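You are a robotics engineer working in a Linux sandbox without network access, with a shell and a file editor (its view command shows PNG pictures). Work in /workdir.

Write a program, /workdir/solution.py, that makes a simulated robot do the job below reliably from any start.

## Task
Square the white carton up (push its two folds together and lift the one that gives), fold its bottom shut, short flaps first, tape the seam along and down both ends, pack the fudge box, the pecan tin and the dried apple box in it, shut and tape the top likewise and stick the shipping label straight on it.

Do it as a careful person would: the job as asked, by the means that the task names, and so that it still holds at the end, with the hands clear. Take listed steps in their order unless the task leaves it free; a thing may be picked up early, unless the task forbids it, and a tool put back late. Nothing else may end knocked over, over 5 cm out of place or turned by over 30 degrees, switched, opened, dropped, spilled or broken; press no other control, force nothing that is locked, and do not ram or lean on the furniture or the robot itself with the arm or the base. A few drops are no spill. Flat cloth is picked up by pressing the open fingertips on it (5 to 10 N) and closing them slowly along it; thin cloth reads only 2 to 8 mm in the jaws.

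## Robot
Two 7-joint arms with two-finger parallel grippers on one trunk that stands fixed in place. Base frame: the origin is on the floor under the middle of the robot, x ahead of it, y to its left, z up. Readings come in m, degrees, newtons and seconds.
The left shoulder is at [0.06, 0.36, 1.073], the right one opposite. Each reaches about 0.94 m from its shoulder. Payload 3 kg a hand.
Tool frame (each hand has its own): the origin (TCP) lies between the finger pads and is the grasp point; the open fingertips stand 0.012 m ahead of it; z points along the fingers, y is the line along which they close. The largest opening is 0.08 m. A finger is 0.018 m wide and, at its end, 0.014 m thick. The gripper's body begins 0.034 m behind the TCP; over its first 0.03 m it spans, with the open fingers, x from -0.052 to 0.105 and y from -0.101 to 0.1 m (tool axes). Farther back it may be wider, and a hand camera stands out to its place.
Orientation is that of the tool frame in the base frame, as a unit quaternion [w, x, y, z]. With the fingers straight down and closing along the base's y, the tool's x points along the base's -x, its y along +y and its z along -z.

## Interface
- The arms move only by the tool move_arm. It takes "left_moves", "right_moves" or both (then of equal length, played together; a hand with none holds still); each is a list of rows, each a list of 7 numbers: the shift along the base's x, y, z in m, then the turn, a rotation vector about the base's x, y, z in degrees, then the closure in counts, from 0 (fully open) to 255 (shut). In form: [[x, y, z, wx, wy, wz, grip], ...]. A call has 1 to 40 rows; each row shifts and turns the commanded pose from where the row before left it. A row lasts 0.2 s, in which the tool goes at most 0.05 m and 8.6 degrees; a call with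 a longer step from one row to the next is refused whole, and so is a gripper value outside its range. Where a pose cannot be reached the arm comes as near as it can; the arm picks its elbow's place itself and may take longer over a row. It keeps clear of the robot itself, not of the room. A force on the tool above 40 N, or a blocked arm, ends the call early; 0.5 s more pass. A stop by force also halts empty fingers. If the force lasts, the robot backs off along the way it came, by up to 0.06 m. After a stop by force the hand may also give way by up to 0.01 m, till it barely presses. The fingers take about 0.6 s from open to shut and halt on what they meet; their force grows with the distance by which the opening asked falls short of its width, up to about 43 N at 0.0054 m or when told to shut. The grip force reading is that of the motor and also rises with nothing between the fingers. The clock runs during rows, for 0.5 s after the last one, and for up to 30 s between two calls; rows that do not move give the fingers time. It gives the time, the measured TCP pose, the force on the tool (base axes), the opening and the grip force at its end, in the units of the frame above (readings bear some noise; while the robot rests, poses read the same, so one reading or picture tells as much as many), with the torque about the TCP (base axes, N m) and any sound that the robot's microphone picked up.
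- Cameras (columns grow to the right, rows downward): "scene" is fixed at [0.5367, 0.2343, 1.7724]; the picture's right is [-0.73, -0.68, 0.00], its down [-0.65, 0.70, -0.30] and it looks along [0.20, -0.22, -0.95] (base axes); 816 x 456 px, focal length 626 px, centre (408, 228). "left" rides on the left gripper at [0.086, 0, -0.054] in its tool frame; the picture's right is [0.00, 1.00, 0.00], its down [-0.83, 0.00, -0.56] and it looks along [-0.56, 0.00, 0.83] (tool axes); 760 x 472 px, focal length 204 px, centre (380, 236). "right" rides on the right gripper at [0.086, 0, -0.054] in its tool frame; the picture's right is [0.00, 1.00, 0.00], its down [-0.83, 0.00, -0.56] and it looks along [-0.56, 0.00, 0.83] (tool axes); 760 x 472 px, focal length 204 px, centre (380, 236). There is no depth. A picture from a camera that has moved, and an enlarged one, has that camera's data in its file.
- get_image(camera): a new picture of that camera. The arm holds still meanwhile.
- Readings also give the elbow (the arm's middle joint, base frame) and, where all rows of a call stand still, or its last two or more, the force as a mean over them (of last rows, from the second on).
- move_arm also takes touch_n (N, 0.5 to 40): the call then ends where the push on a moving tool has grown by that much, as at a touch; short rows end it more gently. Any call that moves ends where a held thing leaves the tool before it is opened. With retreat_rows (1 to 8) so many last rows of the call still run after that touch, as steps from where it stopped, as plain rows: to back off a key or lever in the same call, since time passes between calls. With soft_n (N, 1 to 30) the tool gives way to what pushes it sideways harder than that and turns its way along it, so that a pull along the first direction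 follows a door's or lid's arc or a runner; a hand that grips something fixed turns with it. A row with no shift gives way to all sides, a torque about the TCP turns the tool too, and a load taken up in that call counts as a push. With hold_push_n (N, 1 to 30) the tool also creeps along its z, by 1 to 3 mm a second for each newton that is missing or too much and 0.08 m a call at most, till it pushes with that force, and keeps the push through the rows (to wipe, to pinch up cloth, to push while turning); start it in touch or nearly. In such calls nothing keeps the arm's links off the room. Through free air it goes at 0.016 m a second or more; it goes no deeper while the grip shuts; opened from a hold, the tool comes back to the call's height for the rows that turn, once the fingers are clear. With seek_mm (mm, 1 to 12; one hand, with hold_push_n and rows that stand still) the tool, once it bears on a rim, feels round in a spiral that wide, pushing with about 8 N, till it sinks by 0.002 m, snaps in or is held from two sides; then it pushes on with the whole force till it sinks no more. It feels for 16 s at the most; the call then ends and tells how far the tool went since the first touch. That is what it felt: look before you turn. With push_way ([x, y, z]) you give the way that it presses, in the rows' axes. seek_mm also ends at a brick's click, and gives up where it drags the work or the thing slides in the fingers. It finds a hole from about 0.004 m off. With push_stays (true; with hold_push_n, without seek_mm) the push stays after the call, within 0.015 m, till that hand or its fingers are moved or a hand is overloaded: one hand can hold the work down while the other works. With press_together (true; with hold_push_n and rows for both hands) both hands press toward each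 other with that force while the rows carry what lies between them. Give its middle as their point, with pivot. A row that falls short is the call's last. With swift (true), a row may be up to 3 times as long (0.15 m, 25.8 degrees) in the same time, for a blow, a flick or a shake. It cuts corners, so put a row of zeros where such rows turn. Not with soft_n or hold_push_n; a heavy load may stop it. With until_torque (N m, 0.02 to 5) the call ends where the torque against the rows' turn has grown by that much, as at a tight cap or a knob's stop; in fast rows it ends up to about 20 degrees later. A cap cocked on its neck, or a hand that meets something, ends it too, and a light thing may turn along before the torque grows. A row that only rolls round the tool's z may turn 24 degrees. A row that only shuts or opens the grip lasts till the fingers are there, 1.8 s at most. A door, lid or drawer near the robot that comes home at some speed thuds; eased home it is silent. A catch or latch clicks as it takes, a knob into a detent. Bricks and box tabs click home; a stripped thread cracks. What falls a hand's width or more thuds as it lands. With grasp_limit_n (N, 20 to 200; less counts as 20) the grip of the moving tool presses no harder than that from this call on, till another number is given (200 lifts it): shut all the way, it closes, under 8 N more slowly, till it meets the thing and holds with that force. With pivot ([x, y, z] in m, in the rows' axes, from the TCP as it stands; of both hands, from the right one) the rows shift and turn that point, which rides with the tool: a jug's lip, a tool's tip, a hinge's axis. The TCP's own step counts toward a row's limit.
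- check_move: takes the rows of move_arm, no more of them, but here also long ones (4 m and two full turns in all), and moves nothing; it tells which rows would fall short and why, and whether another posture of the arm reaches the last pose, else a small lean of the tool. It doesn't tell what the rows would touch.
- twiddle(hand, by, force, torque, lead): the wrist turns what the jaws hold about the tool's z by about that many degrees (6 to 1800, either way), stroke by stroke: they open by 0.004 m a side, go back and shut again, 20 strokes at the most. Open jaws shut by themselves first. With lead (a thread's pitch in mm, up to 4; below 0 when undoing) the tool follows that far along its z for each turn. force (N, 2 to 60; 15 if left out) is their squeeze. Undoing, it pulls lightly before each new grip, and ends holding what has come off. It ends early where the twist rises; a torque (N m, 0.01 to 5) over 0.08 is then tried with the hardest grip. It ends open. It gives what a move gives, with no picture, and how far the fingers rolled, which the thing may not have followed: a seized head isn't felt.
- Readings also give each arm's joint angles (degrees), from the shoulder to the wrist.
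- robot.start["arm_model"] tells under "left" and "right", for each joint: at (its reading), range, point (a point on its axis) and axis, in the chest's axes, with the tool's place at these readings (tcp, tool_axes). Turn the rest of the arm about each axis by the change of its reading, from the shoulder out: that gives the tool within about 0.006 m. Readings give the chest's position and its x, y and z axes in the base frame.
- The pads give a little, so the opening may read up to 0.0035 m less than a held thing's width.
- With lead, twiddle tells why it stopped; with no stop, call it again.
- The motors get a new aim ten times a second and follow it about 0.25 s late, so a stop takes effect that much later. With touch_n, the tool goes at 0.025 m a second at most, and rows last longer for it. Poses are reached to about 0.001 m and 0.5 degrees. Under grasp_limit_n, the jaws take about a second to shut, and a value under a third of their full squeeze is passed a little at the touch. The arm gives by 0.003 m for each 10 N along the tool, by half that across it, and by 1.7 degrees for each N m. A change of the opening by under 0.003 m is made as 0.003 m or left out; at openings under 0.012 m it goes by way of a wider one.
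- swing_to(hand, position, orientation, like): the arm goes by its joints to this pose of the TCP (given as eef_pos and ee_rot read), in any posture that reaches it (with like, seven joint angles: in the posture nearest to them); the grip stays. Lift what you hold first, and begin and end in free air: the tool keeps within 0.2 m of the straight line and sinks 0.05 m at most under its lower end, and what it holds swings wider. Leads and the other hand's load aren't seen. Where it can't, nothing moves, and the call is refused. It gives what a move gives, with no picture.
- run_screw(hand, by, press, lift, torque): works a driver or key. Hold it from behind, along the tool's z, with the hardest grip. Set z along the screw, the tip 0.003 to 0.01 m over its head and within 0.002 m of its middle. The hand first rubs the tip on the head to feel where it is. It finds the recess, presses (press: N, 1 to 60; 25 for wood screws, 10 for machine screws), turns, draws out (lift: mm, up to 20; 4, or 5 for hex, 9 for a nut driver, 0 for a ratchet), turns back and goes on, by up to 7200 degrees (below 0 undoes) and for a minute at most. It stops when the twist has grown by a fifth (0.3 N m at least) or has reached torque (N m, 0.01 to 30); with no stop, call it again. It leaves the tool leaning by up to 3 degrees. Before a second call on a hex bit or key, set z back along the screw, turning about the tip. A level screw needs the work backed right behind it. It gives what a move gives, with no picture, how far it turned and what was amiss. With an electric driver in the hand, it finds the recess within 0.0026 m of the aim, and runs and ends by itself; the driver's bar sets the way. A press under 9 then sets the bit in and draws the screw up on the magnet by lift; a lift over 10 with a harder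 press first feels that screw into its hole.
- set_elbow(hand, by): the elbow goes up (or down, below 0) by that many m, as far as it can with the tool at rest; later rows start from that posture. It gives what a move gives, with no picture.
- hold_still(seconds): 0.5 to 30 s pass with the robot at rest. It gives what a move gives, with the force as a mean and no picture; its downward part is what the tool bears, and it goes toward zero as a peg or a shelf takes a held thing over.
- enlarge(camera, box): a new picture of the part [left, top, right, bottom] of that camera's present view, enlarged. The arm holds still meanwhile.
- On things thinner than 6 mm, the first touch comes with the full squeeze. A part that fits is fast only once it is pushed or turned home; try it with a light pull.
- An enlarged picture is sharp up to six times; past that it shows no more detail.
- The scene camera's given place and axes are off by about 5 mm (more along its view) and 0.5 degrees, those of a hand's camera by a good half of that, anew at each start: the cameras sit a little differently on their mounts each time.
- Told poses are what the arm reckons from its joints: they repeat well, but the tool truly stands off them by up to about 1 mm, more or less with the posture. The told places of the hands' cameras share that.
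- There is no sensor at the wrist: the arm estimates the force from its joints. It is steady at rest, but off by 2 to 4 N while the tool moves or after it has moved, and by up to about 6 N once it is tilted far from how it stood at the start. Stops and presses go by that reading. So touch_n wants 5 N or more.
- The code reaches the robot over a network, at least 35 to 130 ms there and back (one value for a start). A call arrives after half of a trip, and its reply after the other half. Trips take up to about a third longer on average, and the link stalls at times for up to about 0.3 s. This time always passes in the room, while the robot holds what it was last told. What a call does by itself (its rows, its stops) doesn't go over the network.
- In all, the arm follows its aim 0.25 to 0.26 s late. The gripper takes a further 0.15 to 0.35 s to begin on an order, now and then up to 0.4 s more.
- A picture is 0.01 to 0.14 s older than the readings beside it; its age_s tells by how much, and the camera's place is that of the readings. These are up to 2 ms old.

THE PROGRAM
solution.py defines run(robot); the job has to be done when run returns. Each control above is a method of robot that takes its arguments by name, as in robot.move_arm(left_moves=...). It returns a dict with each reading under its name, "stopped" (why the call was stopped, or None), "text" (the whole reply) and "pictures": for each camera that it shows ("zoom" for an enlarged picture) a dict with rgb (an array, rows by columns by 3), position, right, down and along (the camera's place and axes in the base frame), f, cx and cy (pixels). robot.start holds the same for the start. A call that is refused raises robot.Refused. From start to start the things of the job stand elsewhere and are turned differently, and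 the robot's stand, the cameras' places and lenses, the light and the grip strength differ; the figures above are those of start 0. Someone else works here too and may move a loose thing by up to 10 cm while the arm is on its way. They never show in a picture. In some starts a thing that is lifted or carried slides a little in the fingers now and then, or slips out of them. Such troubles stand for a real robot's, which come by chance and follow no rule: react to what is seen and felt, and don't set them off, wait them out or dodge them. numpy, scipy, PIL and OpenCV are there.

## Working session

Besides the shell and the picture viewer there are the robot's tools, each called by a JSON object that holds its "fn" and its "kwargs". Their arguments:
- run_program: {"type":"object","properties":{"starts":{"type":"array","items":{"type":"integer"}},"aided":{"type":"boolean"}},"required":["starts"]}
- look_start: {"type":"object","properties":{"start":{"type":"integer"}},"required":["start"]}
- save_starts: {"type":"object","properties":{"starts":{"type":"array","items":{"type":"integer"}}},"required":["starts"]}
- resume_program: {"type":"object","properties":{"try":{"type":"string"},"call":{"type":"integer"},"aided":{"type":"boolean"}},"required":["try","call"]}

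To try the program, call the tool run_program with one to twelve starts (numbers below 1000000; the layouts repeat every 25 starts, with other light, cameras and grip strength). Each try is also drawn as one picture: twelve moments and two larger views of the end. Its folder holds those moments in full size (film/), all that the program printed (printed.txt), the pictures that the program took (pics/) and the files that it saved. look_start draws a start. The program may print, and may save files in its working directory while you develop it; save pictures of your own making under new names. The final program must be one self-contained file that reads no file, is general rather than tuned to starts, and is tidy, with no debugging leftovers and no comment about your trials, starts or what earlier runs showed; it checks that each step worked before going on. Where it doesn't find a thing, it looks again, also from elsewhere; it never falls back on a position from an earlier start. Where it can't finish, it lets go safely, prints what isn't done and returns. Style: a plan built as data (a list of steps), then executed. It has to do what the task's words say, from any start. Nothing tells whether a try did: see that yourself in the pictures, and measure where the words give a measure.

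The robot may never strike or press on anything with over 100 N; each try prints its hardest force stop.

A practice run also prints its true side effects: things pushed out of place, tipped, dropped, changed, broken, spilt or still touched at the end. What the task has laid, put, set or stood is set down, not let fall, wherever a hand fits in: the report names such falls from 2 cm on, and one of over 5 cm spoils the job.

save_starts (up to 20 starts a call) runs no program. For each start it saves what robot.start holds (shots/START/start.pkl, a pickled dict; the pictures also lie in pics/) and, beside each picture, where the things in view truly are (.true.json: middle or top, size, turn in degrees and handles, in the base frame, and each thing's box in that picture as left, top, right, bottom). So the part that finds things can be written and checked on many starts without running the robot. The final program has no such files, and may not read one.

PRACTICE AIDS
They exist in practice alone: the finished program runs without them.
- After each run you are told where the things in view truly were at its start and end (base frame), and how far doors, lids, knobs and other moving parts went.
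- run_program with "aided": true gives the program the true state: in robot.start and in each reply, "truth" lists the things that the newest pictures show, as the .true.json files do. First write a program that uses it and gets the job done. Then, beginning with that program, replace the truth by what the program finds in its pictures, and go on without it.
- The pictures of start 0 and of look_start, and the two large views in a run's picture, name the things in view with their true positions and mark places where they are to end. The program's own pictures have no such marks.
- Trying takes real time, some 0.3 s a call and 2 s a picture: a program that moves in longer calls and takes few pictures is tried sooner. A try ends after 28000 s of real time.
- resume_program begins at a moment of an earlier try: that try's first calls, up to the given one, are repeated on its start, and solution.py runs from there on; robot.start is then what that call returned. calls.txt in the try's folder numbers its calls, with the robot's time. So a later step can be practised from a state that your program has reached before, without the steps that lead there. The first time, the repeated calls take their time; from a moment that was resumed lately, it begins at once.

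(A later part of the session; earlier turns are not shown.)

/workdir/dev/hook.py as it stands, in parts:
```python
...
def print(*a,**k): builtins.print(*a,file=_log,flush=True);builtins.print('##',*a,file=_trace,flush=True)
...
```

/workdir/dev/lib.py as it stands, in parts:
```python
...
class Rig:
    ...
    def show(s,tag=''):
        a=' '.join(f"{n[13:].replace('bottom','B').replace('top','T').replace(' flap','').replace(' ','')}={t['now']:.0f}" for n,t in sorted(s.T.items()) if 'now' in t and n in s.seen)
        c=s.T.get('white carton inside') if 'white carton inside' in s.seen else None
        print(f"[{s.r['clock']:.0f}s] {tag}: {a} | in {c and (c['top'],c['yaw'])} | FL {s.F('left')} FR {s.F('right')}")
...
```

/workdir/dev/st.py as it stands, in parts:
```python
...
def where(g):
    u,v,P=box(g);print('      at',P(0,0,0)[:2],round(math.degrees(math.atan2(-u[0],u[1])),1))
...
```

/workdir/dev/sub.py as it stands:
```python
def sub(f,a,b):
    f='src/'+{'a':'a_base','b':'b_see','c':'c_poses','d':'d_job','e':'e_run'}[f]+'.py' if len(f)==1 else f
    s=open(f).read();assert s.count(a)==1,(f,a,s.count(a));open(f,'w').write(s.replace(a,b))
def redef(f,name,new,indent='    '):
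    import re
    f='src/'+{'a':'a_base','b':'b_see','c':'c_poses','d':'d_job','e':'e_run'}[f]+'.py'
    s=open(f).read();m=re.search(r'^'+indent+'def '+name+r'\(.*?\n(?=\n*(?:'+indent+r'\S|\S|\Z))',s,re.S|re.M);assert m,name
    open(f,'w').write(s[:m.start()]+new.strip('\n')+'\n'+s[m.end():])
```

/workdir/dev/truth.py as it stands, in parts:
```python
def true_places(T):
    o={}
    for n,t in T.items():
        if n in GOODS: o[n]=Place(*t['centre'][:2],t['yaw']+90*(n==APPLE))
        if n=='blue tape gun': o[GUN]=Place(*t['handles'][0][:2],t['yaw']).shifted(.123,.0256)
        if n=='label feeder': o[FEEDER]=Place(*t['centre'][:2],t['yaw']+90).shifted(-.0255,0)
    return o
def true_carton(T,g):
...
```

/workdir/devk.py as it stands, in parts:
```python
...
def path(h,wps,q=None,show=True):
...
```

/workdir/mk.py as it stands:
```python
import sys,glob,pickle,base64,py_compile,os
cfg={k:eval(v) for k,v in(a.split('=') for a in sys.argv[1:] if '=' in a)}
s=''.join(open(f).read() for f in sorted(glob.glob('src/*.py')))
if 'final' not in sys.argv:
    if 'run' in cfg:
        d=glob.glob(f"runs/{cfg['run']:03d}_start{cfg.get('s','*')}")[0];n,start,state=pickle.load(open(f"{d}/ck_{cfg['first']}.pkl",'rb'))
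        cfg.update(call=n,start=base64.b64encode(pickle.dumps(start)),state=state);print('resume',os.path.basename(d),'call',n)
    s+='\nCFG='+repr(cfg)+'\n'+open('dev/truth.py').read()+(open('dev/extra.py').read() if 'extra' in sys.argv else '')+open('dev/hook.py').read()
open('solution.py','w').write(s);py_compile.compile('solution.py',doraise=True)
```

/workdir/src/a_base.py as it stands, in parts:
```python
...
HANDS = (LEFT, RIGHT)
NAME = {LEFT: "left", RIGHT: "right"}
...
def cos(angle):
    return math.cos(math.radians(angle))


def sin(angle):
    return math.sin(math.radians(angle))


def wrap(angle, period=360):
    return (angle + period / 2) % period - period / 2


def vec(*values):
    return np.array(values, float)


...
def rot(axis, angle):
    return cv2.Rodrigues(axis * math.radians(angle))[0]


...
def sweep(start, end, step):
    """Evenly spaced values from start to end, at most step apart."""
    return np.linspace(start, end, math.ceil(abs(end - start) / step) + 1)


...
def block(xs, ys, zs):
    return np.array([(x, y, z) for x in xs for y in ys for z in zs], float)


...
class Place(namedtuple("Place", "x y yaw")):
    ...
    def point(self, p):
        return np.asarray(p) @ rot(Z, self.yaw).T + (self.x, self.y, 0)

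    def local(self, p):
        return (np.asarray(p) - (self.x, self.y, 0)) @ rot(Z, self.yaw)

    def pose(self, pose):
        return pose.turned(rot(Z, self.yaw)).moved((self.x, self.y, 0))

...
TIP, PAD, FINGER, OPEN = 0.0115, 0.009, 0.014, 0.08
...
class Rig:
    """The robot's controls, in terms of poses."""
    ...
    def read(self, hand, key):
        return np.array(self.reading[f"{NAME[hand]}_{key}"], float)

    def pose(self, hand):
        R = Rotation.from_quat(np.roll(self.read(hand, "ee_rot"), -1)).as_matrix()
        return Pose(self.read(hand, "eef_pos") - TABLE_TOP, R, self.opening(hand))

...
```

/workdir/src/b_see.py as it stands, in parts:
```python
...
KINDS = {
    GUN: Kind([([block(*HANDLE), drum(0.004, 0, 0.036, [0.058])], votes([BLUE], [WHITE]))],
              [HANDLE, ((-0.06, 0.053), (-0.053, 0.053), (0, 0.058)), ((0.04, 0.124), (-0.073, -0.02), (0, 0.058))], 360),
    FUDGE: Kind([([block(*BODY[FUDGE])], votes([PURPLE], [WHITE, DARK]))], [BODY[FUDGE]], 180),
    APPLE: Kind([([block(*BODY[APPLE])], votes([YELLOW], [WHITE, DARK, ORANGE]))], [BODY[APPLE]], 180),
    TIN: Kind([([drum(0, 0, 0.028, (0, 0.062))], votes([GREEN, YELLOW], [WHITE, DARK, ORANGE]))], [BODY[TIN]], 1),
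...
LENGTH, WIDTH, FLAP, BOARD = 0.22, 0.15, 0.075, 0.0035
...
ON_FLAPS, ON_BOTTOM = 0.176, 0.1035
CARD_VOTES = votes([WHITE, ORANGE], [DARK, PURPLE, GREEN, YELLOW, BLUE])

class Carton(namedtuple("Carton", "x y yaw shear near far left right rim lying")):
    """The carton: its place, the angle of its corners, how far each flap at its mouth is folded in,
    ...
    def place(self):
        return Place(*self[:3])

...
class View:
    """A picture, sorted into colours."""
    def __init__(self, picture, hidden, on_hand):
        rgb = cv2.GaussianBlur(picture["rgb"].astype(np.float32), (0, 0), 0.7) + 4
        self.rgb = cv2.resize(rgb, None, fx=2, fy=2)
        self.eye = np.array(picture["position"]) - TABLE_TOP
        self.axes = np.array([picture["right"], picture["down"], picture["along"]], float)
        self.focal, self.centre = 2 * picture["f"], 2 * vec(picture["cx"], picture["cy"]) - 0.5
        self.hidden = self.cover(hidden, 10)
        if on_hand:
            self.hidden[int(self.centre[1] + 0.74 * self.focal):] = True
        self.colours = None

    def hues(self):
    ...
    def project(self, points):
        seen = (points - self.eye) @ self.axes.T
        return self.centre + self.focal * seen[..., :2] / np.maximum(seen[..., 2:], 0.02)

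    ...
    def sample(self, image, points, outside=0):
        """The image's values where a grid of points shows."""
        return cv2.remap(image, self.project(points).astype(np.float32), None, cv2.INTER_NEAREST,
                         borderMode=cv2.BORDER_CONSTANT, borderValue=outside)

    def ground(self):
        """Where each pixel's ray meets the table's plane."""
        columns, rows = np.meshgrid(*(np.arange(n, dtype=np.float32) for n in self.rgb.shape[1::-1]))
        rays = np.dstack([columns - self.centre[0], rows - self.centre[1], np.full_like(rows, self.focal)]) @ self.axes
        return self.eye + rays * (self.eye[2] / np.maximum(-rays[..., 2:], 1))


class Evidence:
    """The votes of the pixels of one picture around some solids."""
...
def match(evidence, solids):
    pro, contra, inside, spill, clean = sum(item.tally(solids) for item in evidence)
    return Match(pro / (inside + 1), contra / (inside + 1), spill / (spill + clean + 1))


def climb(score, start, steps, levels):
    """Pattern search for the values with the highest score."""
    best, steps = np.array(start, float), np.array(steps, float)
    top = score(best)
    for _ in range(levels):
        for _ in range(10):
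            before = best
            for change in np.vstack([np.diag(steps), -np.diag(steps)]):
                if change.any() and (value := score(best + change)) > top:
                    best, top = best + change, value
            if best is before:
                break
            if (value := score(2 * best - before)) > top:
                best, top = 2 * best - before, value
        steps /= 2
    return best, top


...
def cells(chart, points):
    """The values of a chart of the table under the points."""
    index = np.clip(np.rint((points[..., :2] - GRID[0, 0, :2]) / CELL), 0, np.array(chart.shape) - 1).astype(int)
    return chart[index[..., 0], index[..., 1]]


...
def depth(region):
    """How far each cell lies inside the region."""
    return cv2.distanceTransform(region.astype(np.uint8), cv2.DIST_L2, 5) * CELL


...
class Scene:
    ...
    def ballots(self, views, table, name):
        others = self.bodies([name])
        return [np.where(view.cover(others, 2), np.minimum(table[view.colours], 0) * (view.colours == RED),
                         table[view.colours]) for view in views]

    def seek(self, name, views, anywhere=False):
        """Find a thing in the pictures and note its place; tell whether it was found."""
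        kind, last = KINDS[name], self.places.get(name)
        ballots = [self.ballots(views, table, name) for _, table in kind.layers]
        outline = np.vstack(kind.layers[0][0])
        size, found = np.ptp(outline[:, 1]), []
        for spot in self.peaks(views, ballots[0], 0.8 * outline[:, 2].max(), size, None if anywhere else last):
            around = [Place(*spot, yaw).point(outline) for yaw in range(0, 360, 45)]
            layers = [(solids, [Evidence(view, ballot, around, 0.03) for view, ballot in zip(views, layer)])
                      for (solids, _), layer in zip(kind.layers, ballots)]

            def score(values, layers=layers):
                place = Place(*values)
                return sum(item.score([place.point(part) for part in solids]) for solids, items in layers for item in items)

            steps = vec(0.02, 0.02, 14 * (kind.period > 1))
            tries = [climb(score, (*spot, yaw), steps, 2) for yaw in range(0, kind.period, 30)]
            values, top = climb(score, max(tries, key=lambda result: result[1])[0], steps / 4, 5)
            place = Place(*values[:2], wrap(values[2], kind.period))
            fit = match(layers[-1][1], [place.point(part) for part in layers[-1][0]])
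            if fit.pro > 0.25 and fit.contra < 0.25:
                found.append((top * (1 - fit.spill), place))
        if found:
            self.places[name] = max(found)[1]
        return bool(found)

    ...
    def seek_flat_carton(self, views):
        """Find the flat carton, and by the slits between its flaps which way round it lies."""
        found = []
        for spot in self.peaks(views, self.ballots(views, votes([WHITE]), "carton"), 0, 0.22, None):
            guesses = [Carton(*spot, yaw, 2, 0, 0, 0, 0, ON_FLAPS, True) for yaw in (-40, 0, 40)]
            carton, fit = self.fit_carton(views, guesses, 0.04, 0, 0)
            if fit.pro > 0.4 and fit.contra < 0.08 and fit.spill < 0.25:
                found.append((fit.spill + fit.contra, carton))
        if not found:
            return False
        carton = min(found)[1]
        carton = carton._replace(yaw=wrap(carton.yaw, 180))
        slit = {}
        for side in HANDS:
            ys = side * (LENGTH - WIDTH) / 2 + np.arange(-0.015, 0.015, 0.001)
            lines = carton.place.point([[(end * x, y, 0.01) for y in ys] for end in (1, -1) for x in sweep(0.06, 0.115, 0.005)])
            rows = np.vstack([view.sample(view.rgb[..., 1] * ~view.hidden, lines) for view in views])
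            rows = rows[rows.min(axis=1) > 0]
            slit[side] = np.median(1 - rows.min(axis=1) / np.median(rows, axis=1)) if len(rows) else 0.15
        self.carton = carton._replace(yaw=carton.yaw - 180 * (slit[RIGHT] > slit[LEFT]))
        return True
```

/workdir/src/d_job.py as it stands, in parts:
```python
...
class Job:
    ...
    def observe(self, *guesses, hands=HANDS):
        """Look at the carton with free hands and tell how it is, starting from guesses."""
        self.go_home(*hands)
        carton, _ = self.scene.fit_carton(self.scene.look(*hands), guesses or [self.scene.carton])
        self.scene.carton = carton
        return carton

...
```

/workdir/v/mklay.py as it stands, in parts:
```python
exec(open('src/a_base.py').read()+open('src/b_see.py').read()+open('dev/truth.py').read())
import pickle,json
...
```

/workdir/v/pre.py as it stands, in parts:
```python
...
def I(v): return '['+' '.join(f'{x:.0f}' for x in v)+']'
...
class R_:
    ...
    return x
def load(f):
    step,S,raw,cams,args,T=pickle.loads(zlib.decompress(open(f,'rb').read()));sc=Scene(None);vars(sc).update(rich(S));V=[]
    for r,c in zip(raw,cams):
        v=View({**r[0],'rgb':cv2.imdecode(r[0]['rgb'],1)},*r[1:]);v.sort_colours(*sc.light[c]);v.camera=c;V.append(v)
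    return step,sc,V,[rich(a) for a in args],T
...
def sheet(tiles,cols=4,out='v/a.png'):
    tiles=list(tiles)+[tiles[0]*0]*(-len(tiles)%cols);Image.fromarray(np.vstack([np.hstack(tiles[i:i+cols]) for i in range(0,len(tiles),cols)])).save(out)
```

```bash
cd /workdir
cp -r src dev/src_055; python3 - <<'E'
exec(open('dev/sub.py').read())
redef('b','solids','''
    def panels(self):
        """For the four walls and then their flaps: the middle of the foot, and the half width, height and thickness."""
        across = vec(sin(self.shear), -cos(self.shear), 0) * WIDTH / 2
        along, outward = Y * LENGTH / 2, vec(cos(self.shear), sin(self.shear), 0)
        walls, flaps = [], []
        for middle, half, normal, angle, drop in (
                (-across, along, -X, self.near, 0), (across, along, X, self.far, 0),
                (along, across, outward, self.left, 0.004), (-along, across, -outward, self.right, 0.004)):
            up, face = Z * cos(angle) - normal * sin(angle), normal * cos(angle) + Z * sin(angle)
            walls.append((middle, half, self.rim * Z, BOARD * normal))
            flaps.append((middle + (self.rim - drop) * Z, 0.98 * half, FLAP * up, BOARD * face))
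        panels = np.array(walls + flaps)
        if self.lying:
            panels = panels @ rot(Y, 90)
            panels[:, 0] += (self.rim + FLAP) / 2, 0, across[0] + BOARD
        return self.place.point(panels[:, 0]), panels[:, 1:] @ rot(Z, self.yaw).T

    def solids(self):
        feet, sizes = self.panels()
        corners = feet[:, None] + PANEL @ sizes
        return [np.vstack(corners[:4]), *corners[4:]]

    def edges(self, eye):
        """Points on the panels' edges that show from the eye, and each edge's direction there."""
        feet, sizes = self.panels()
        points, ways = np.vstack(feet[:, None] + PANEL_EDGES[:, 0] @ sizes), np.vstack(PANEL_EDGES[:, 1] @ sizes)
        start, end = ((p - feet[:, None]) @ np.linalg.inv(sizes) - (0, 0.5, 0.5) for p in (eye, points))
        part = start[..., 2:] / (start - end + 1e-9)[..., 2:]
        crossed = (abs(start + part * (end - start)) < (1, 0.5, 1)) & (0 < part) & (part < 0.99)
        shown = ~crossed.all(axis=2).any(axis=0)
        return points[shown], ways[shown]
''')
sub('b','''CARD_VOTES =''','''PANEL = block((-1, 1), (0, 1), (0, 1))
PANEL_EDGES = np.array([((u, v, 0.7), X) for u in sweep(-0.9, 0.9, 0.2) for v in (0, 1)]
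                       + [((u, v, 0.7), Y) for u in (-1, 1) for v in sweep(0.1, 0.9, 0.2)])
CARD_VOTES =''')
sub('b','''        self.colours = None
''','''        shade = cv2.GaussianBlur(np.log(self.rgb[..., 1]), (0, 0), 1.2)
        self.slopes = np.dstack([*np.gradient(shade)[::-1], np.ones_like(shade)]) * ~self.hidden[..., None]
        self.colours = None
''')
sub('b','''    def ground(self):''','''    def contrast(self, points, ways):
        """How well the picture bears out edges that run these ways through the points."""
        if not len(points):
            return 0
        run = self.project(points + 0.01 * ways) - self.project(points)
        right, down, seen = self.sample(self.slopes, points[None])[0].T
        slope = abs(right * run[:, 1] - down * run[:, 0]) / (np.linalg.norm(run, axis=1) + 1e-9)
        return (slope / (slope + TUNE[0]) - TUNE[1]) @ seen

    def ground(self):''')
redef('b','fit_carton','''
    def fit_carton(self, views, guesses, flat=False):
        """The carton near one of the guesses that best fits the pictures, and how well it does."""
        plain = (depth(self.table) > 0.01) & (depth(~self.clutter) > 0.015)
        around = [part for guess in guesses for part in guess.solids()]
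        evidence = [Evidence(view, np.where(cells(plain, view.ground()), ballot, np.minimum(ballot, 0)), around, 0.14)
                    for view, ballot in zip(views, self.ballots(views, CARD_VOTES, "carton"))]
        results = []
        for guess in guesses:
            def outline(values, guess=guess):
                solids = Carton(*values, *guess[8:]).solids()
                return sum(item.score(solids) for item in evidence) - TUNE[3] * np.sqrt(1 + abs(values[3:] - guess[3:8])).sum()

            def score(values, guess=guess, outline=outline):
                carton = Carton(*values, *guess[8:])
                return outline(values) + TUNE[2] * sum(view.contrast(*carton.edges(view.eye)) for view in views)

            values, top = climb(outline, guess[:8], (0.04, 0.04, 8, 0, 0, 0, 0, 0), 7 if flat else 4)
            if not flat:
                values = climb(score, values, (0.006, 0.006, 3, 3, 0, 0, 0, 0), 2)[0]
                for flap in np.eye(8, dtype=bool)[4:]:
                    values = max([values] + [np.where(flap, angle, values) for angle in range(-70, 106, 5)], key=score)
                values, top = climb(score, values, (0.004, 0.004, 2, 2, 4, 4, 4, 4), 4)
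            results.append((top, Carton(*values, *guess[8:])))
        carton = max(results)[1]
        return carton, match(evidence, carton.solids())
''')
sub('b','guesses, 0.04, 0, 0)','guesses, flat=True)')
sub('b','PANEL = ','TUNE = [0.02, 0.3, 0.5, 0.4]\nPANEL = ')
E
cat > v/fitall.py <<'E'
exec(open('v/pre.py').read())
cv2.setNumThreads(1)
fs=sorted(glob.glob(os.environ.get('G','runs/05[2-5]*')+'/see_*carton.pk'))[int(os.environ.get('O',0))::int(os.environ.get('N',1))]
TS=eval(os.environ.get('T','[None]'));E=[[] for _ in TS];tm=0
for f in fs:
    step,sc,V,a,T=load(f)
    if true_carton(T,a[0]) is None or a[0].shear<10: continue
    for k,tu in enumerate(TS):
        if tu: TUNE[:]=tu
        t0=time.time();c,m=sc.fit_carton(V,a);tm+=time.time()-t0;t=true_carton(T,c)
        e=np.r_[t.place.local(c.place.point((0,0,0)))[:2]*1000,np.array(c[2:8])-t[2:8]];E[k].append(np.r_[e,len(V)])
        if len(TS)==1 and((abs(e)>(5,5,2.2,4,10,10,15,15)).any() or os.environ.get('A')): print(f[5:-10],step,len(V),I(t[3:8]),'err',I(e),np.round(m,2))
for tu,e in zip(TS,E):
    e=np.array(e);print(tu,len(e),'mean',e.mean(0)[:4].round(1),'rms',np.sqrt((e**2).mean(0))[:8].round(1),'max',I(abs(e).max(0)[:8]),'single rms',np.sqrt((e[e[:,8]==1]**2).mean(0))[:4].round(1))
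print(tm/len(fs)/len(TS))
E
time python3 - < v/fitall.py
```

```text
053_start37/see_023 2 2 [80 -4 0 35 -0] err [-1 1 1 1 4 -12 -7 6] [0.86 0.01 0.08]
053_start37/see_040 4 1 [87 -1 -1 51 107] err [-7 1 -1 1 -0 0 7 -2] [0.56 0.   0.  ]
053_start37/see_068 6 1 [87 90 90 90 90] err [-4 0 2 -1 -1 -0 -0 -24] [0.76 0.   0.01]
053_start37/see_110 6 2 [87 90 90 90 90] err [-1 1 0 -1 -3 -4 -20 0] [0.8  0.01 0.03]
054_start10/see_057 4 1 [87 -1 -1 59 104] err [11 4 5 -2 2 1 -0 1] [0.59 0.01 0.  ]
054_start8/see_056 4 1 [87 -1 -0 93 107] err [-2 3 -3 3 1 0 -35 -2] [0.54 0.01 0.02]
054_start8/see_085 6 1 [87 90 90 90 90] err [5 2 1 -0 -0 -0 0 -25] [0.81 0.   0.  ]
055_start1/see_078 6 1 [87 90 90 90 90] err [0 2 2 -1 1 -0 0 -24] [0.67 0.   0.01]
055_start12/see_076 6 1 [87 86 84 90 90] err [2 -2 2 -1 0 1 0 -23] [0.79 0.   0.02]
055_start12/see_131 8 1 [87 90 90 90 90] err [1 -2 -0 1 -0 -0 0 -22] [0.82 0.01 0.  ]
055_start5/see_040 2 2 [85 -1 -0 48 -0] err [-3 5 0 -0 0 -6 0 5] [0.88 0.02 0.08]
055_start5/see_051 3 2 [83 -4 -0 48 -0] err [-6 3 -0 1 7 -4 1 2] [0.61 0.03 0.07]
055_start5/see_064 4 1 [87 -1 -0 92 93] err [0 7 1 2 -2 3 2 -2] [0.43 0.01 0.03]
055_start5/see_082 5 2 [88 38 33 88 88] err [-0 7 -1 1 -1 3 2 -1] [0.71 0.03 0.06]
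055_start5/see_138 7 2 [90 49 49 87 87] err [-0 6 -1 2 0 1 -2 -2] [0.7  0.03 0.04]
055_start5/see_144 8 1 [90 90 90 90 90] err [5 -4 1 -1 -0 -0 0 -22] [0.7 0.  0. ]
None 84 mean [ 0.3  0.8  0.4 -0.2] rms [2.6 2.2 1.  1.  2.3 2.5 5.2 6.9] max [11 7 5 3 9 12 35 25] single rms [3.  2.4 1.3 1.1]
0.33712537148419547
real	0m43.658s
user	0m42.320s
sys	0m1.452s
```

```bash
cd /workdir && cat > v/show.py <<'E'
exec(open('v/pre.py').read())
tiles=[]
for f in os.environ['F'].split():
    step,sc,V,a,T=load(glob.glob(f'runs/{f}_carton.pk')[0]);c,m=sc.fit_carton(V,a);t=true_carton(T,c)
    for v in V:
        for col,k in(((255,0,255),t),((0,255,0),c)):
            if k is None: continue
            for p in v.project(k.edges(v.eye)[0]): cv2.circle(v.rgb,tuple(np.rint(p).astype(int)),1,col,-1)
        p=v.project(np.vstack(c.solids()));m=(p.min(0)+p.max(0))/2;h=np.ptp(p,axis=0).max()*.62;k=200/h
        tiles.append(cv2.warpAffine(np.clip(v.rgb,0,255).astype(np.uint8),np.array([[k,0,200-k*m[0]],[0,k,200-k*m[1]]]),(400,400)))
sheet(tiles,4)
E
F='053_start37/see_040 054_start10/see_057 054_start8/see_056 055_start5/see_064 055_start5/see_051 055_start5/see_082' python3 - < v/show.py
```

```text
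(no output)
```

View /workdir/v/a.png

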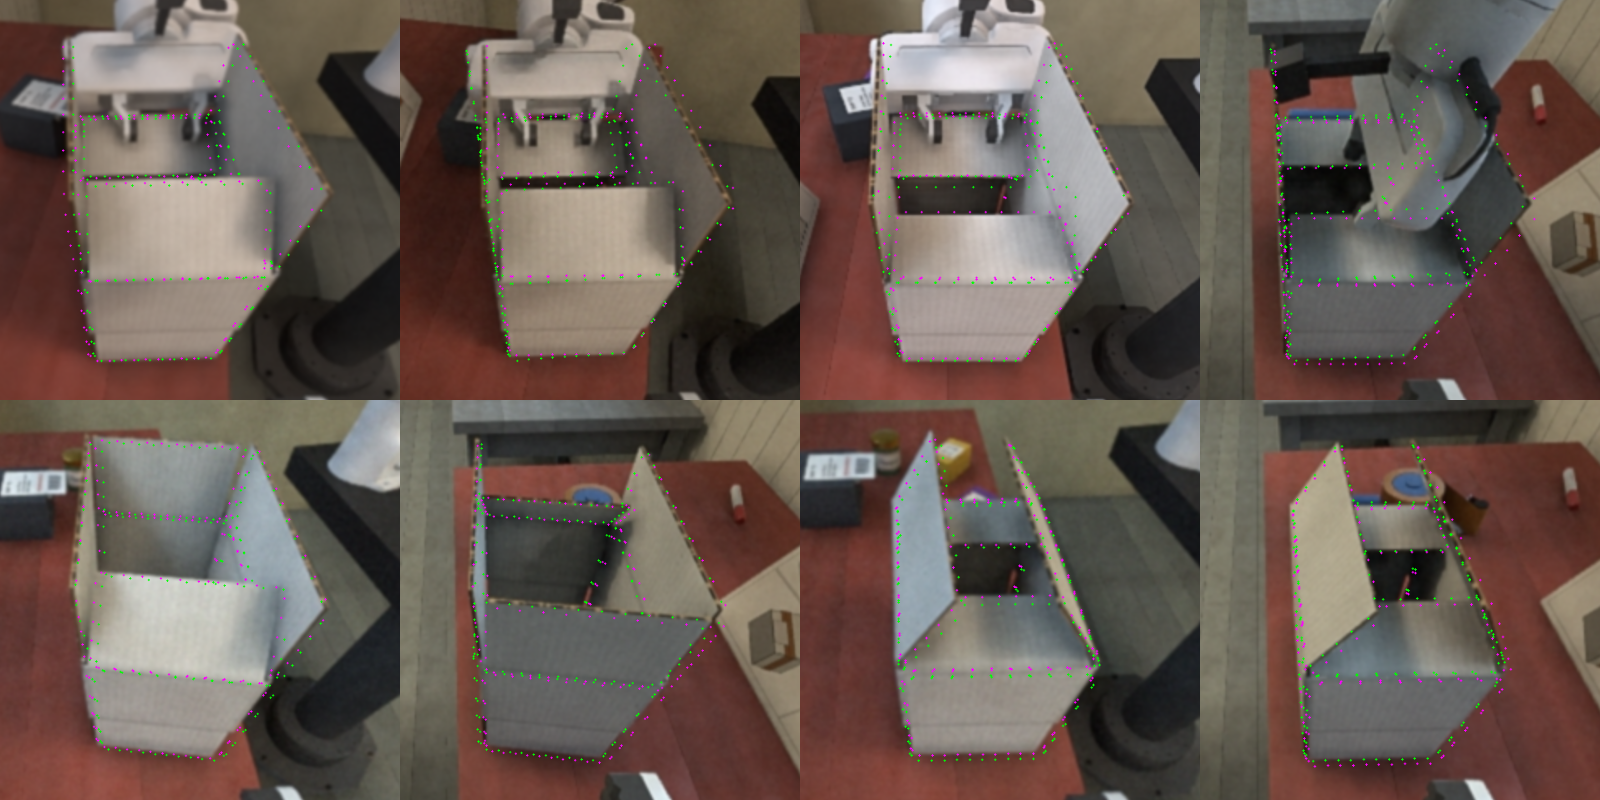

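```bash
cd /workdir && cat > v/t2.py <<'E'
exec(open('v/pre.py').read())
tiles=[];acc=[]
ys=np.arange(-.11,.11,.0002);zs=np.arange(.025,-.06,-.0002)
for s in sorted(glob.glob('shots/*/start.pkl')):
    S=pickle.load(open(s,'rb'));r=Rig(R_(S))
    for h in HANDS:
        v=View(S['pictures'][NAME[h]],[],False);P=r.pose(h)
        g=np.dstack(np.meshgrid(ys,zs)+(np.full((len(zs),len(ys)),.009),))[...,[2,0,1]]@P.R.T+P.p
        acc.append(cv2.remap(v.rgb,v.project(g).astype(np.float32),None,cv2.INTER_CUBIC))
        if len(acc)<7: print(s,(v.eye-P.p)@P.R*1000,v.focal/2,v.axes[2]@P.R,P.w,v.rgb.shape)
print(len(acc))
for im in acc[:3]+[np.median(acc,axis=0)]:
    im=np.clip(im*1.2,0,255).astype(np.uint8)
    for y in range(-100,101,10):
        for z in range(-50,21,10): cv2.circle(im,(int((y+110)*5),int((25-z)*5)),1+(y==0 or z==0),(0,255,0),-1)
    tiles.append(im)
sheet(tiles,1)
E
python3 - < v/t2.py
```

```text
shots/0/start.pkl [ 85.491   0.219 -54.872] 204.4 [-0.561  0.002  0.828] 0.0799 (944, 1520, 3)
shots/0/start.pkl [ 86.1   0.6 -53.5] 204.4 [-0.562  0.001  0.827] 0.0799 (944, 1520, 3)
shots/1/start.pkl [ 85.2   0.5 -54.7] 204.4 [-0.563 -0.     0.827] 0.0801 (944, 1520, 3)
shots/1/start.pkl [ 86.    0.5 -54.1] 204.4 [-0.562 -0.     0.827] 0.0801 (944, 1520, 3)
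shots/10/start.pkl [ 85.   -0.2 -55. ] 204.4 [-0.563 -0.001  0.827] 0.0801 (944, 1520, 3)
shots/10/start.pkl [ 86.4   0.3 -54. ] 204.4 [-0.563 -0.001  0.827] 0.0801 (944, 1520, 3)
68
```

View /workdir/v/a.png

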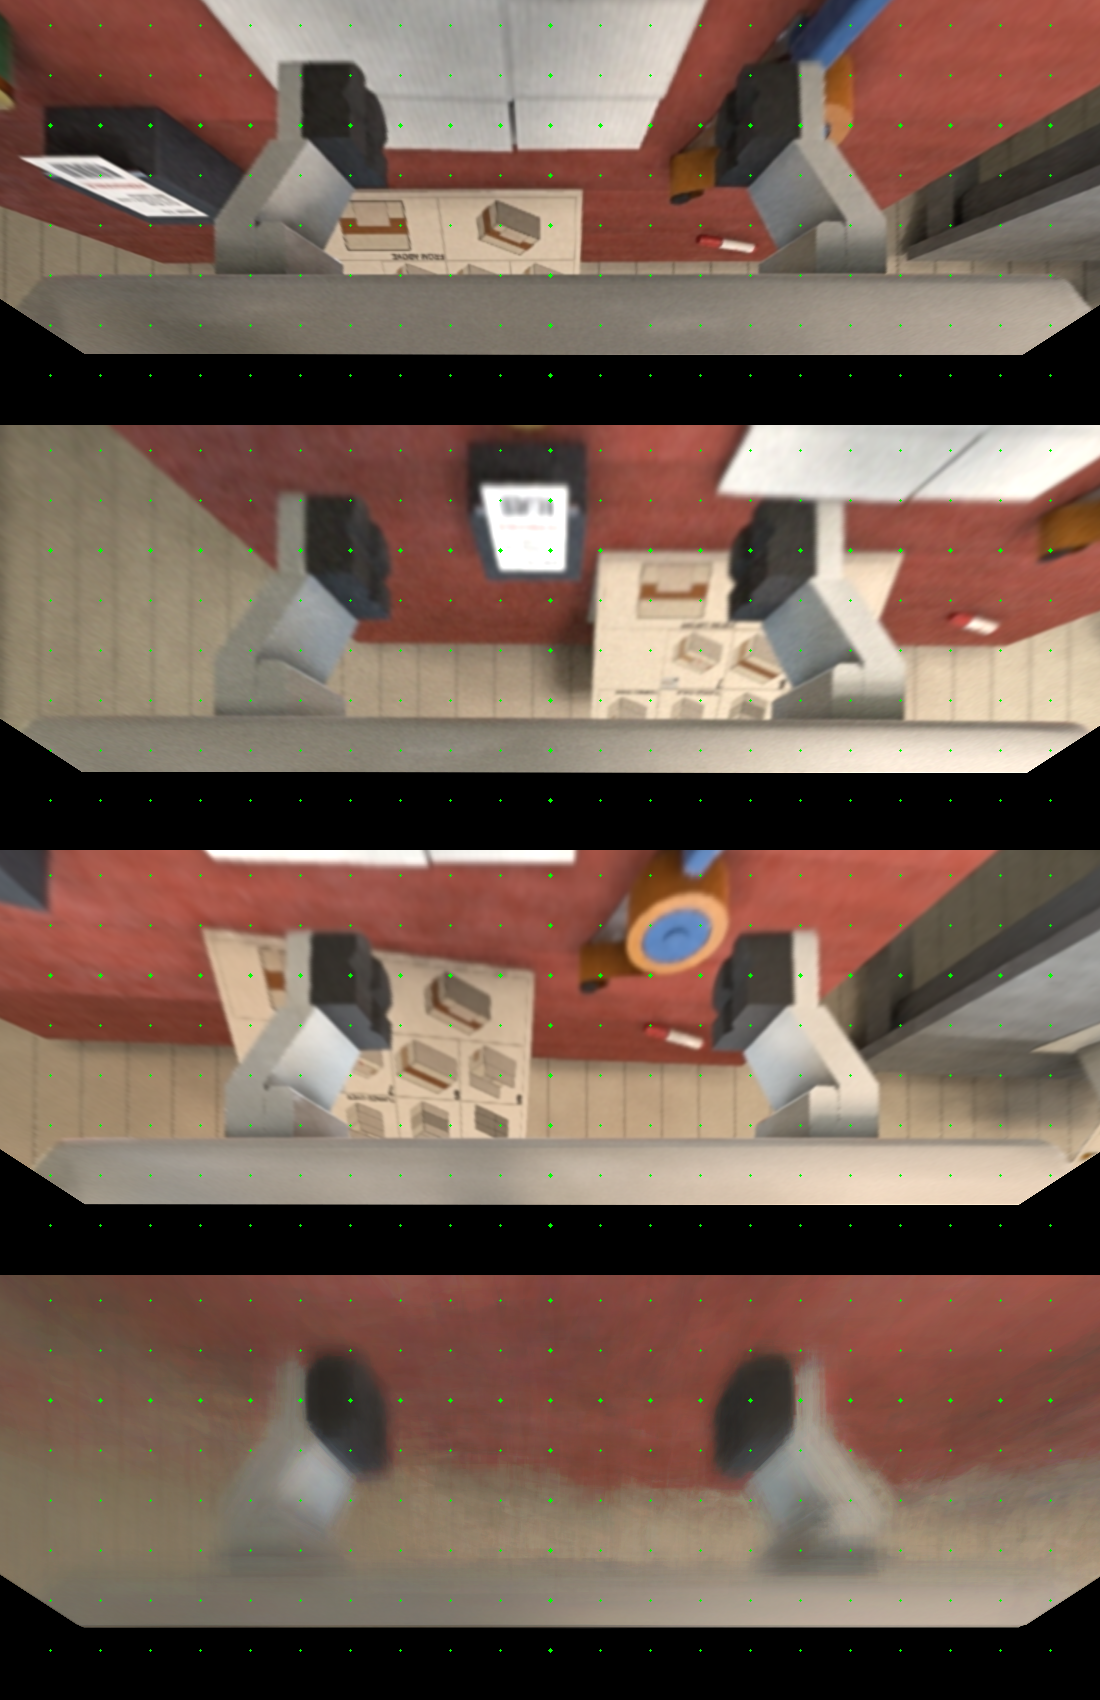

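```bash
cd /workdir && python3 - <<'E'
exec(open('dev/sub.py').read())
sub('b','''        shade = cv2.GaussianBlur(np.log(self.rgb[..., 1]), (0, 0), 1.2)
        self.slopes = np.dstack([*np.gradient(shade)[::-1], np.ones_like(shade)]) * ~self.hidden[..., None]
''','''        shade = cv2.GaussianBlur(np.log(self.rgb[..., 1]), (0, 0), 1.2)
        self.slopes = np.dstack([*np.gradient(shade), ~self.hidden])
''')
redef('b','contrast','''
    def contrast(self, points, ways, robot=False):
        """How well the picture bears out edges that run these ways through the points."""
        run = self.project(points + 0.01 * ways) - self.project(points)
        down, right, seen = self.sample(self.slopes, points[None])[0].T
        slope = abs(right * run[:, 1] - down * run[:, 0]) / (np.linalg.norm(run, axis=1) + 1e-9)
        return (slope / (slope + (0.1 if robot else TUNE[0])) - TUNE[1]) @ np.maximum(seen, robot)

    def mount_error(self, pose):
        """How far a hand's camera sits off its stated place, in tool axes, going by where the open fingers show."""
        lines = [(vec(*start) + (0, pose.w / 2, 0), vec(*end) - start) for start, end in FINGER_EDGES]
        points, ways = np.array([(start + part * way, way) * vec(1, side, 1) for start, way in lines
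                                 for part in sweep(0.15, 0.85, 0.14) for side in (1, -1)]).swapaxes(0, 1)

        def score(error):
            return self.contrast((points - error) @ pose.R.T + pose.p, 100 * ways @ pose.R.T, robot=True)

        return climb(score, max(block(*[sweep(-0.012, 0.012, 0.0015)] * 3), key=score), [0.001] * 3, 4)[0]
''')
sub('b','TUNE = [','''FINGER_EDGES = [((PAD, 0.009, TIP), (PAD, 0.009, -0.003)), ((PAD, 0.009, -0.003), (-PAD, 0.009, -0.003)),
                ((PAD, 0, TIP), (PAD, FINGER, TIP)), ((PAD, FINGER, TIP), (PAD, FINGER, -0.003)),
                ((PAD, FINGER, -0.003), (PAD, 0.027, -0.021)), ((-PAD, 0, -0.003), (-PAD, 0.009, -0.003))]
TUNE = [''')
sub('b','100 * ways @','ways @')
E
cat > v/t2.py <<'E'
exec(open('v/pre.py').read())
tiles=[];acc=[];E=[];t0=time.time()
ys=np.arange(-.08,.08,.0002);zs=np.arange(.02,-.035,-.0002)
for s in sorted(glob.glob('shots/*/start.pkl')):
    S=pickle.load(open(s,'rb'));r=Rig(R_(S))
    for h in HANDS:
        v=View(S['pictures'][NAME[h]],[],False);P=r.pose(h);e=v.mount_error(P);E.append(e*1000);v.eye=v.eye+P.R@e
        g=np.dstack(np.meshgrid(ys,zs)+(np.full((len(zs),len(ys)),.009),))[...,[2,0,1]]@P.R.T+P.p
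        acc.append(cv2.remap(v.rgb,v.project(g).astype(np.float32),None,cv2.INTER_CUBIC))
E=np.array(E);print(E.mean(0),E.std(0),abs(E).max(0),time.time()-t0)
M=np.median(acc,axis=0);pad=M[...,0]<65
print(np.sort([np.percentile(a[pad][:,0],92)/np.median(a[pad][:,0]) for a in acc]).round(1))
im=np.clip(M*1.2,0,255).astype(np.uint8)
for a,b in FINGER_EDGES:
    for t in sweep(0,1,.2):
        p=vec(*a)*(1-t)+vec(*b)*t+(0,.04,0);eye=vec(.086,0,-.054);p=eye+(p-eye)*(.077/(.086-p[0]));cv2.circle(im,(int((p[1]+.08)*5000),int((.02-p[2])*5000)),1,(0,255,0),-1)
sheet([im],1)
E
python3 - < v/t2.py
```

```text
[-0.151  0.04   2.68 ] [2.645 1.856 3.061] [ 8.375  4.    11.75 ] 16.880942821502686
[1.2 1.2 1.2 1.2 1.2 1.2 1.2 1.3 1.3 1.3 1.3 1.3 1.3 1.3 1.3 1.3 1.3 1.3 1.3 1.3 1.3 1.3 1.3 1.4 1.4 1.4 1.4 1.4 1.4 1.4 1.4 1.4 1.4 1.4 1.4 1.4 1.4 1.4 1.4 1.4 1.4 1.4
 1.4 1.4 1.4 1.5 1.5 1.5 1.5 1.5 1.5 1.5 1.5 1.5 1.5 1.5 1.5 1.5 1.5 1.5 1.5 1.6 1.6 1.6 1.6 1.6 1.8 2.4]
```

View /workdir/v/a.png

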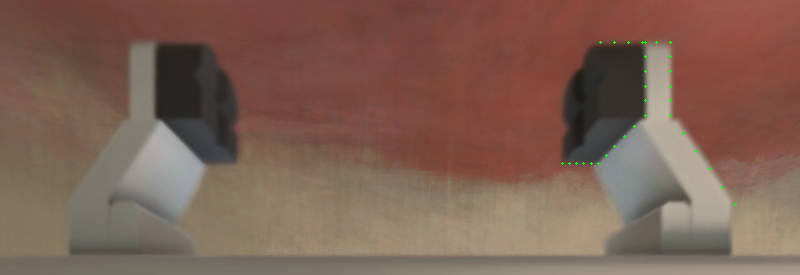

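```bash
cd /workdir && python3 - <<'E'
exec(open('dev/sub.py').read())
s=open('src/b_see.py').read();a=s.index('FINGER_EDGES = ');b=s.index('TUNE = [')
s=s[:a]+'''# The outline of a finger as its hand's camera sees it, in tool axes from the pad's face.
FINGER_OUTLINE = np.array([(-PAD, 0, -0.0056), (-PAD, 0.009, -0.0056), (PAD, 0.009, -0.0056), (PAD, 0.009, 0.0089), (PAD, 0, 0.0089),
                           (PAD, FINGER, 0.0089), (PAD, FINGER, -0.0056), (PAD, 0.0265, -0.0236)])
'''+s[b:];open('src/b_see.py','w').write(s)
redef('b','mount_error','''
    def mount_error(self, pose):
        """How far a hand's camera sits off its stated place, in tool axes, going by where the open fingers show."""
        corners = FINGER_OUTLINE + pose.w / 2 * Y
        marks = np.array([(start + part * way, way) * vec(1, side, 1) for start, way in zip(corners, np.diff(corners, axis=0))
                          for part in sweep(0.15, 0.85, 0.14) for side in (1, -1)]) @ pose.R.T

        def score(error):
            return self.contrast(marks[:, 0] + pose.p - pose.R @ error, marks[:, 1], robot=True) - 2e4 * error @ error

        return climb(score, max(block(*[sweep(-0.009, 0.009, 0.0015)] * 3), key=score), [0.001] * 3, 4)[0]
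''')
sub('v/pre.py','''v.camera=c;V.append(v)''','''v.camera=c;V.append(v);v.eye=v.eye+cal(os.path.dirname(f)).get(c,np.zeros(3))@v.axes''')
sub('v/pre.py','def load(f):','''CAL={}
def cal(d):
    if d not in CAL:
        CAL[d]={}
        if int(d[5:8])<=55 and not os.environ.get('NOCAL'):
            V=load(d+'/see_003_flat.pk')[2];S,rows=pickle.load(open(d+'/rows.pkl','rb'));r=Rig(R_(S));r.reading=rows[0][3]
            CAL[d]={v.camera:v.axes@r.pose(v.camera).R@v.mount_error(r.pose(v.camera)) for v in V}
    return CAL[d]
def load(f):''')
E
python3 - < v/fitall.py; cat > v/seekall.py <<'E'
exec(open('v/pre.py').read())
cv2.setNumThreads(1);E={}
for f in sorted(glob.glob(os.environ.get('G','runs/05[2-5]*')+'/see_*.pk')):
    if f.endswith(('carton.pk','flat.pk')): continue
    step,sc,V,a,T=load(f);name=a[0];P=true_places(T).get(name)
    if P is None: continue
    ok=sc.seek(name,V)
    if not ok: print(f,'MISSED');continue
    p=sc.places[name];e=np.r_[(np.array(p[:2])-P[:2])*1000,wrap(p.yaw-P.yaw,KINDS[name].period)]
    if (abs(e)>(5,5,4)).any(): print(f,I(e))
    if abs(e).max()<15: E.setdefault((name,step>0),[]).append(e)
for k,e in sorted(E.items()): e=np.array(e);print(k,len(e),e.mean(0).round(1),np.sqrt((e**2).mean(0)).round(1))
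E
(NOCAL=1 python3 - < v/seekall.py | grep '^(' > /tmp/a &  python3 - < v/seekall.py > /tmp/b; wait); cat /tmp/a /tmp/b
```

```text
('dried apple box', False) 10 [ 0.2 -0.1  0.4] [2.4 3.3 0.8]
('dried apple box', True) 3 [2.2 1.  0. ] [2.3 1.4 0.2]
('fudge box', False) 14 [0.6 0.1 0.4] [2.2 2.4 1. ]
('fudge box', True) 5 [-1.3 -0.7  0.1] [2.2 1.6 0.4]
('label feeder', False) 4 [ 0.4 -1.3  0.6] [2.1 2.1 0.8]
('pecan tin', False) 12 [1.3 0.1 0. ] [2.8 3.  0. ]
('pecan tin', True) 7 [0.6 0.8 0. ] [2.4 2.3 0. ]
('tape gun', False) 8 [ 3.2  2.  -0.1] [4.5 3.  0.9]
('tape gun', True) 20 [ 1.5 -0.2  0.4] [2.1 2.5 0.6]Traceback (most recent call last):
  File "<stdin>", line 6, in <module>
  File "<string>", line 26, in load
  File "<string>", line 20, in cal
FileNotFoundError: [Errno 2] No such file or directory: 'runs/053_start1/rows.pkl'
Traceback (most recent call last):
  File "<stdin>", line 5, in <module>
  File "<string>", line 26, in load
  File "<string>", line 20, in cal
FileNotFoundError: [Errno 2] No such file or directory: 'runs/052_start1/rows.pkl'
```

```bash
cd /workdir && python3 - <<'E'
exec(open('dev/sub.py').read())
sub('v/pre.py',"if int(d[5:8])<=55 and","if 54<=int(d[5:8])<=55 and")
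E
export G='runs/05[45]*'; (NOCAL=1 python3 - < v/seekall.py | grep '^(' > /tmp/a &  python3 - < v/seekall.py > /tmp/b; wait); cat /tmp/a /tmp/b; (NOCAL=1 python3 - < v/fitall.py | tail -2 > /tmp/a &  python3 - < v/fitall.py > /tmp/b; wait); cat /tmp/a /tmp/b
```

```text
('dried apple box', False) 8 [0.5 0.4 0.2] [2.4 3.5 0.5]
('dried apple box', True) 2 [2.3 0.5 0.1] [2.4 1.2 0.1]
('fudge box', False) 10 [0.8 0.6 0.4] [2.5 2.6 1.1]
('fudge box', True) 4 [-1.  -0.9  0.2] [2.2 1.8 0.5]
('label feeder', False) 2 [ 0.3 -1.8  0.4] [1.9 1.9 0.6]
('pecan tin', False) 10 [1.3 0.7 0. ] [3.  2.9 0. ]
('pecan tin', True) 6 [0.8 0.5 0. ] [2.6 2.2 0. ]
('tape gun', False) 6 [ 3.8  1.6 -0.3] [5. 3. 1.]
('tape gun', True) 13 [1.8 0.6 0.4] [2.5 2.3 0.5]
runs/054_start0/see_003_label.pk [-428 395 87]
runs/054_start0/see_003_tape.pk [6 3 1]
runs/054_start16/see_003_dried.pk [76 256 -14]
runs/054_start23/see_003_label.pk [-344 26 78]
runs/054_start8/see_003_label.pk [-424 -25 51]
runs/055_start12/see_003_label.pk [-455 -4 86]
runs/055_start3/see_003_dried.pk MISSED
runs/055_start3/see_003_label.pk [-407 309 81]
runs/055_start5/see_003_label.pk [458 -71 67]
runs/055_start5/see_003_tape.pk [7 -1 -0]
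('dried apple box', False) 8 [-0.1 -1.3  0.2] [1.1 1.8 0.8]
('dried apple box', True) 2 [ 0.1 -0.6  0.2] [0.1 0.6 0.2]
('fudge box', False) 10 [ 0.6 -0.7  0.1] [1.4 1.3 1. ]
('fudge box', True) 4 [-0.  -0.2  0.1] [0.3 0.9 0.4]
('label feeder', False) 2 [ 0.9 -1.5  0.4] [1.8 1.6 0.7]
('pecan tin', False) 10 [ 1.5 -0.4  0. ] [2.1 1.9 0. ]
('pecan tin', True) 6 [-0.5  0.8  0. ] [0.8 0.8 0. ]
('tape gun', False) 6 [3.7 1.3 0.1] [4.4 2.6 0.8]
('tape gun', True) 13 [2.3 0.1 0.5] [2.5 1.  0.6]
None 58 mean [ 0.9  1.   0.4 -0. ] rms [2.7 2.5 1.1 1.  2.2 2.3 5.2 7.3] max [11 7 5 3 7 7 35 25] single rms [3.1 2.6 1.4 1.2]
0.3632889174032902
054_start10/see_057 4 1 [87 -1 -1 59 104] err [6 0 3 -2 -3 3 -1 1] [0.6  0.   0.01]
054_start10/see_086 6 1 [87 90 90 90 90] err [2 -0 2 1 -0 -0 0 -19] [0.83 0.01 0.  ]
054_start23/see_057 4 1 [87 -1 -0 93 106] err [-3 -1 -3 0 0 -1 -0 -0] [0.56 0.01 0.  ]
055_start1/see_078 6 1 [87 90 90 90 90] err [1 2 2 -1 1 -0 0 -24] [0.68 0.   0.  ]
055_start1/see_118 6 2 [87 90 90 90 90] err [1 1 -0 -1 3 2 -31 2] [0.77 0.   0.  ]
055_start1/see_174 8 2 [87 90 90 90 90] err [1 2 0 -1 3 0 -31 3] [0.73 0.   0.  ]
055_start12/see_027 2 2 [86 0 -1 54 -0] err [2 0 1 0 0 -4 -45 3] [0.76 0.01 0.01]
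055_start12/see_076 6 1 [87 86 84 90 90] err [2 0 2 -2 2 6 0 -31] [0.78 0.   0.01]
055_start12/see_172 8 2 [87 90 90 90 90] err [2 1 0 -1 3 0 -32 3] [0.82 0.   0.  ]
055_start5/see_059 4 1 [87 -1 -0 60 106] err [-2 -5 -4 -4 -3 0 -2 6] [0.53 0.01 0.06]
None 58 mean [ 0.5  0.2  0.3 -0.2] rms [1.7 1.3 1.  1.  1.6 2.  9.5 6.1] max [6 5 4 4 7 6 45 31] single rms [2.1 1.7 1.4 1.4]
0.3645680192588032
```

```bash
cd /workdir && python3 - <<'E'
exec(open('dev/sub.py').read())
sub('b','''        points, ways = np.vstack(feet[:, None] + PANEL_EDGES[:, 0] @ sizes), np.vstack(PANEL_EDGES[:, 1] @ sizes)
''','''        points, ways = (feet[:, None] + EDGES[:, 0] @ sizes)[OWN_EDGES], (EDGES[:, 1] @ sizes)[OWN_EDGES]
''')
s=open('src/b_see.py').read();a=s.index('PANEL_EDGES = ');b=s.index('CARD_VOTES =')
s=s[:a]+'''EDGES = np.array([((u, v, 0.7), X) for v in (0, 1) for u in sweep(-0.875, 0.875, 0.125)]
                 + [((u, v, 0.7), Y) for u in (-1, 1) for v in sweep(0.125, 0.875, 0.125)])
# An edge that two panels share counts once.
OWN_EDGES = np.array([[(index % 4 < 2 or abs(u) < 1) and (index < 4 or v > 0) for u, v, _ in EDGES[:, 0]] for index in range(8)])
'''+s[b:];open('src/b_see.py','w').write(s)
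redef('b','climb','''
def climb(score, start, steps, levels):
    """Pattern search for the values with the highest score, by steps that halve from level to level."""
    best, steps = np.array(start, float), np.vstack([steps, -steps])
    top = score(best)
    for level in range(levels):
        for _ in range(10):
            before = best
            for change in steps / 2 ** level:
                if change.any() and (value := score(best + change)) > top:
                    best, top = best + change, value
            if best is before:
                break
            if (value := score(2 * best - before)) > top:
                best, top = 2 * best - before, value
    return best, top
''','')
sub('b','[0.001] * 3, 4)','0.001 * np.eye(3), 4)')
sub('b','steps = vec(0.02, 0.02, 14 * (kind.period > 1))','steps = np.diag((0.02, 0.02, 14 * (kind.period > 1)))')
sub('b','''            values, top = climb(outline, guess[:8], (0.04, 0.04, 8, 0, 0, 0, 0, 0), 7 if flat else 4)
            if not flat:
                values = climb(score, values, (0.006, 0.006, 3, 3, 0, 0, 0, 0), 2)[0]
''','''            values, top = climb(outline, guess[:8], 8 * CARTON_STEPS[:3], 7 if flat else 4)
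            if not flat:
                values = max((climb(score, start, CARTON_STEPS[:6], 2)[0] for start in (values, guess[:8])), key=score)
''')
sub('b','climb(score, values, (0.004, 0.004, 2, 2, 4, 4, 4, 4), 4)','climb(score, values, CARTON_STEPS, 4)')
sub('b','CARD_VOTES =','''# Changes to try in fitting: shifts, a turn, turns that leave one end wall where it is, the shear, and each flap.
CARTON_STEPS = np.insert(np.diag((0.005, 0.005, 1.5, 3, 5, 5, 5, 5)), [3], [(side * 0.006, 0, 3, -3, 0, 0, 0, 0) for side in HANDS], 0)
CARD_VOTES =''')
E
export G='runs/05[45]*'; (T='[[.02,.3,1,.8],[.04,.2,1,.8],[.01,.45,.5,.4],[.02,.4,.25,.2]]' N=2 python3 - < v/fitall.py > /tmp/a &  python3 - < v/fitall.py > /tmp/b; wait); cat /tmp/a /tmp/b
```

```text
[0.02, 0.3, 1, 0.8] 30 mean [ 0.8 -0.1  0.5 -0.2] rms [3.  1.4 1.5 1.3 1.1 2.2 1.4 2.1] max [15 4 8 5 3 6 4 7] single rms [4.4 2.  2.2 1.8]
[0.04, 0.2, 1, 0.8] 30 mean [ 0.5  0.1  0.4 -0.2] rms [1.6 1.2 0.8 0.9 1.1 1.8 1.4 2.6] max [6 3 3 2 3 5 4 10] single rms [2.  1.7 1.1 1.2]
[0.01, 0.45, 0.5, 0.4] 30 mean [0.4 0.2 0.4 0. ] rms [1.4 1.1 0.6 0.8 1.  1.8 2.3 2.2] max [3 3 2 2 3 5 10 6] single rms [1.5 1.5 0.8 1. ]
[0.02, 0.4, 0.25, 0.2] 30 mean [ 0.5 -0.   0.3  0.1] rms [1.4 1.2 0.6 0.8 1.  2.  8.6 2.3] max [3 4 1 2 2 5 46 6] single rms [1.6 1.6 0.7 1. ]
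0.4346414549010141
054_start10/see_057 4 1 [87 -1 -1 59 104] err [11 1 6 -5 -5 3 -1 -0] [0.59 0.01 0.  ]
054_start8/see_056 4 1 [87 -1 -0 93 107] err [3 2 3 -1 -2 0 -0 -1] [0.52 0.01 0.  ]
055_start1/see_049 4 1 [87 -1 -0 60 106] err [6 2 4 -2 -2 0 -2 0] [0.52 0.   0.  ]
None 58 mean [ 0.7  0.2  0.5 -0. ] rms [2.2 1.2 1.1 1.  1.8 1.9 2.  2. ] max [11 4 6 5 9 6 9 6] single rms [3.  1.6 1.6 1.5]
0.4374920872674472
```

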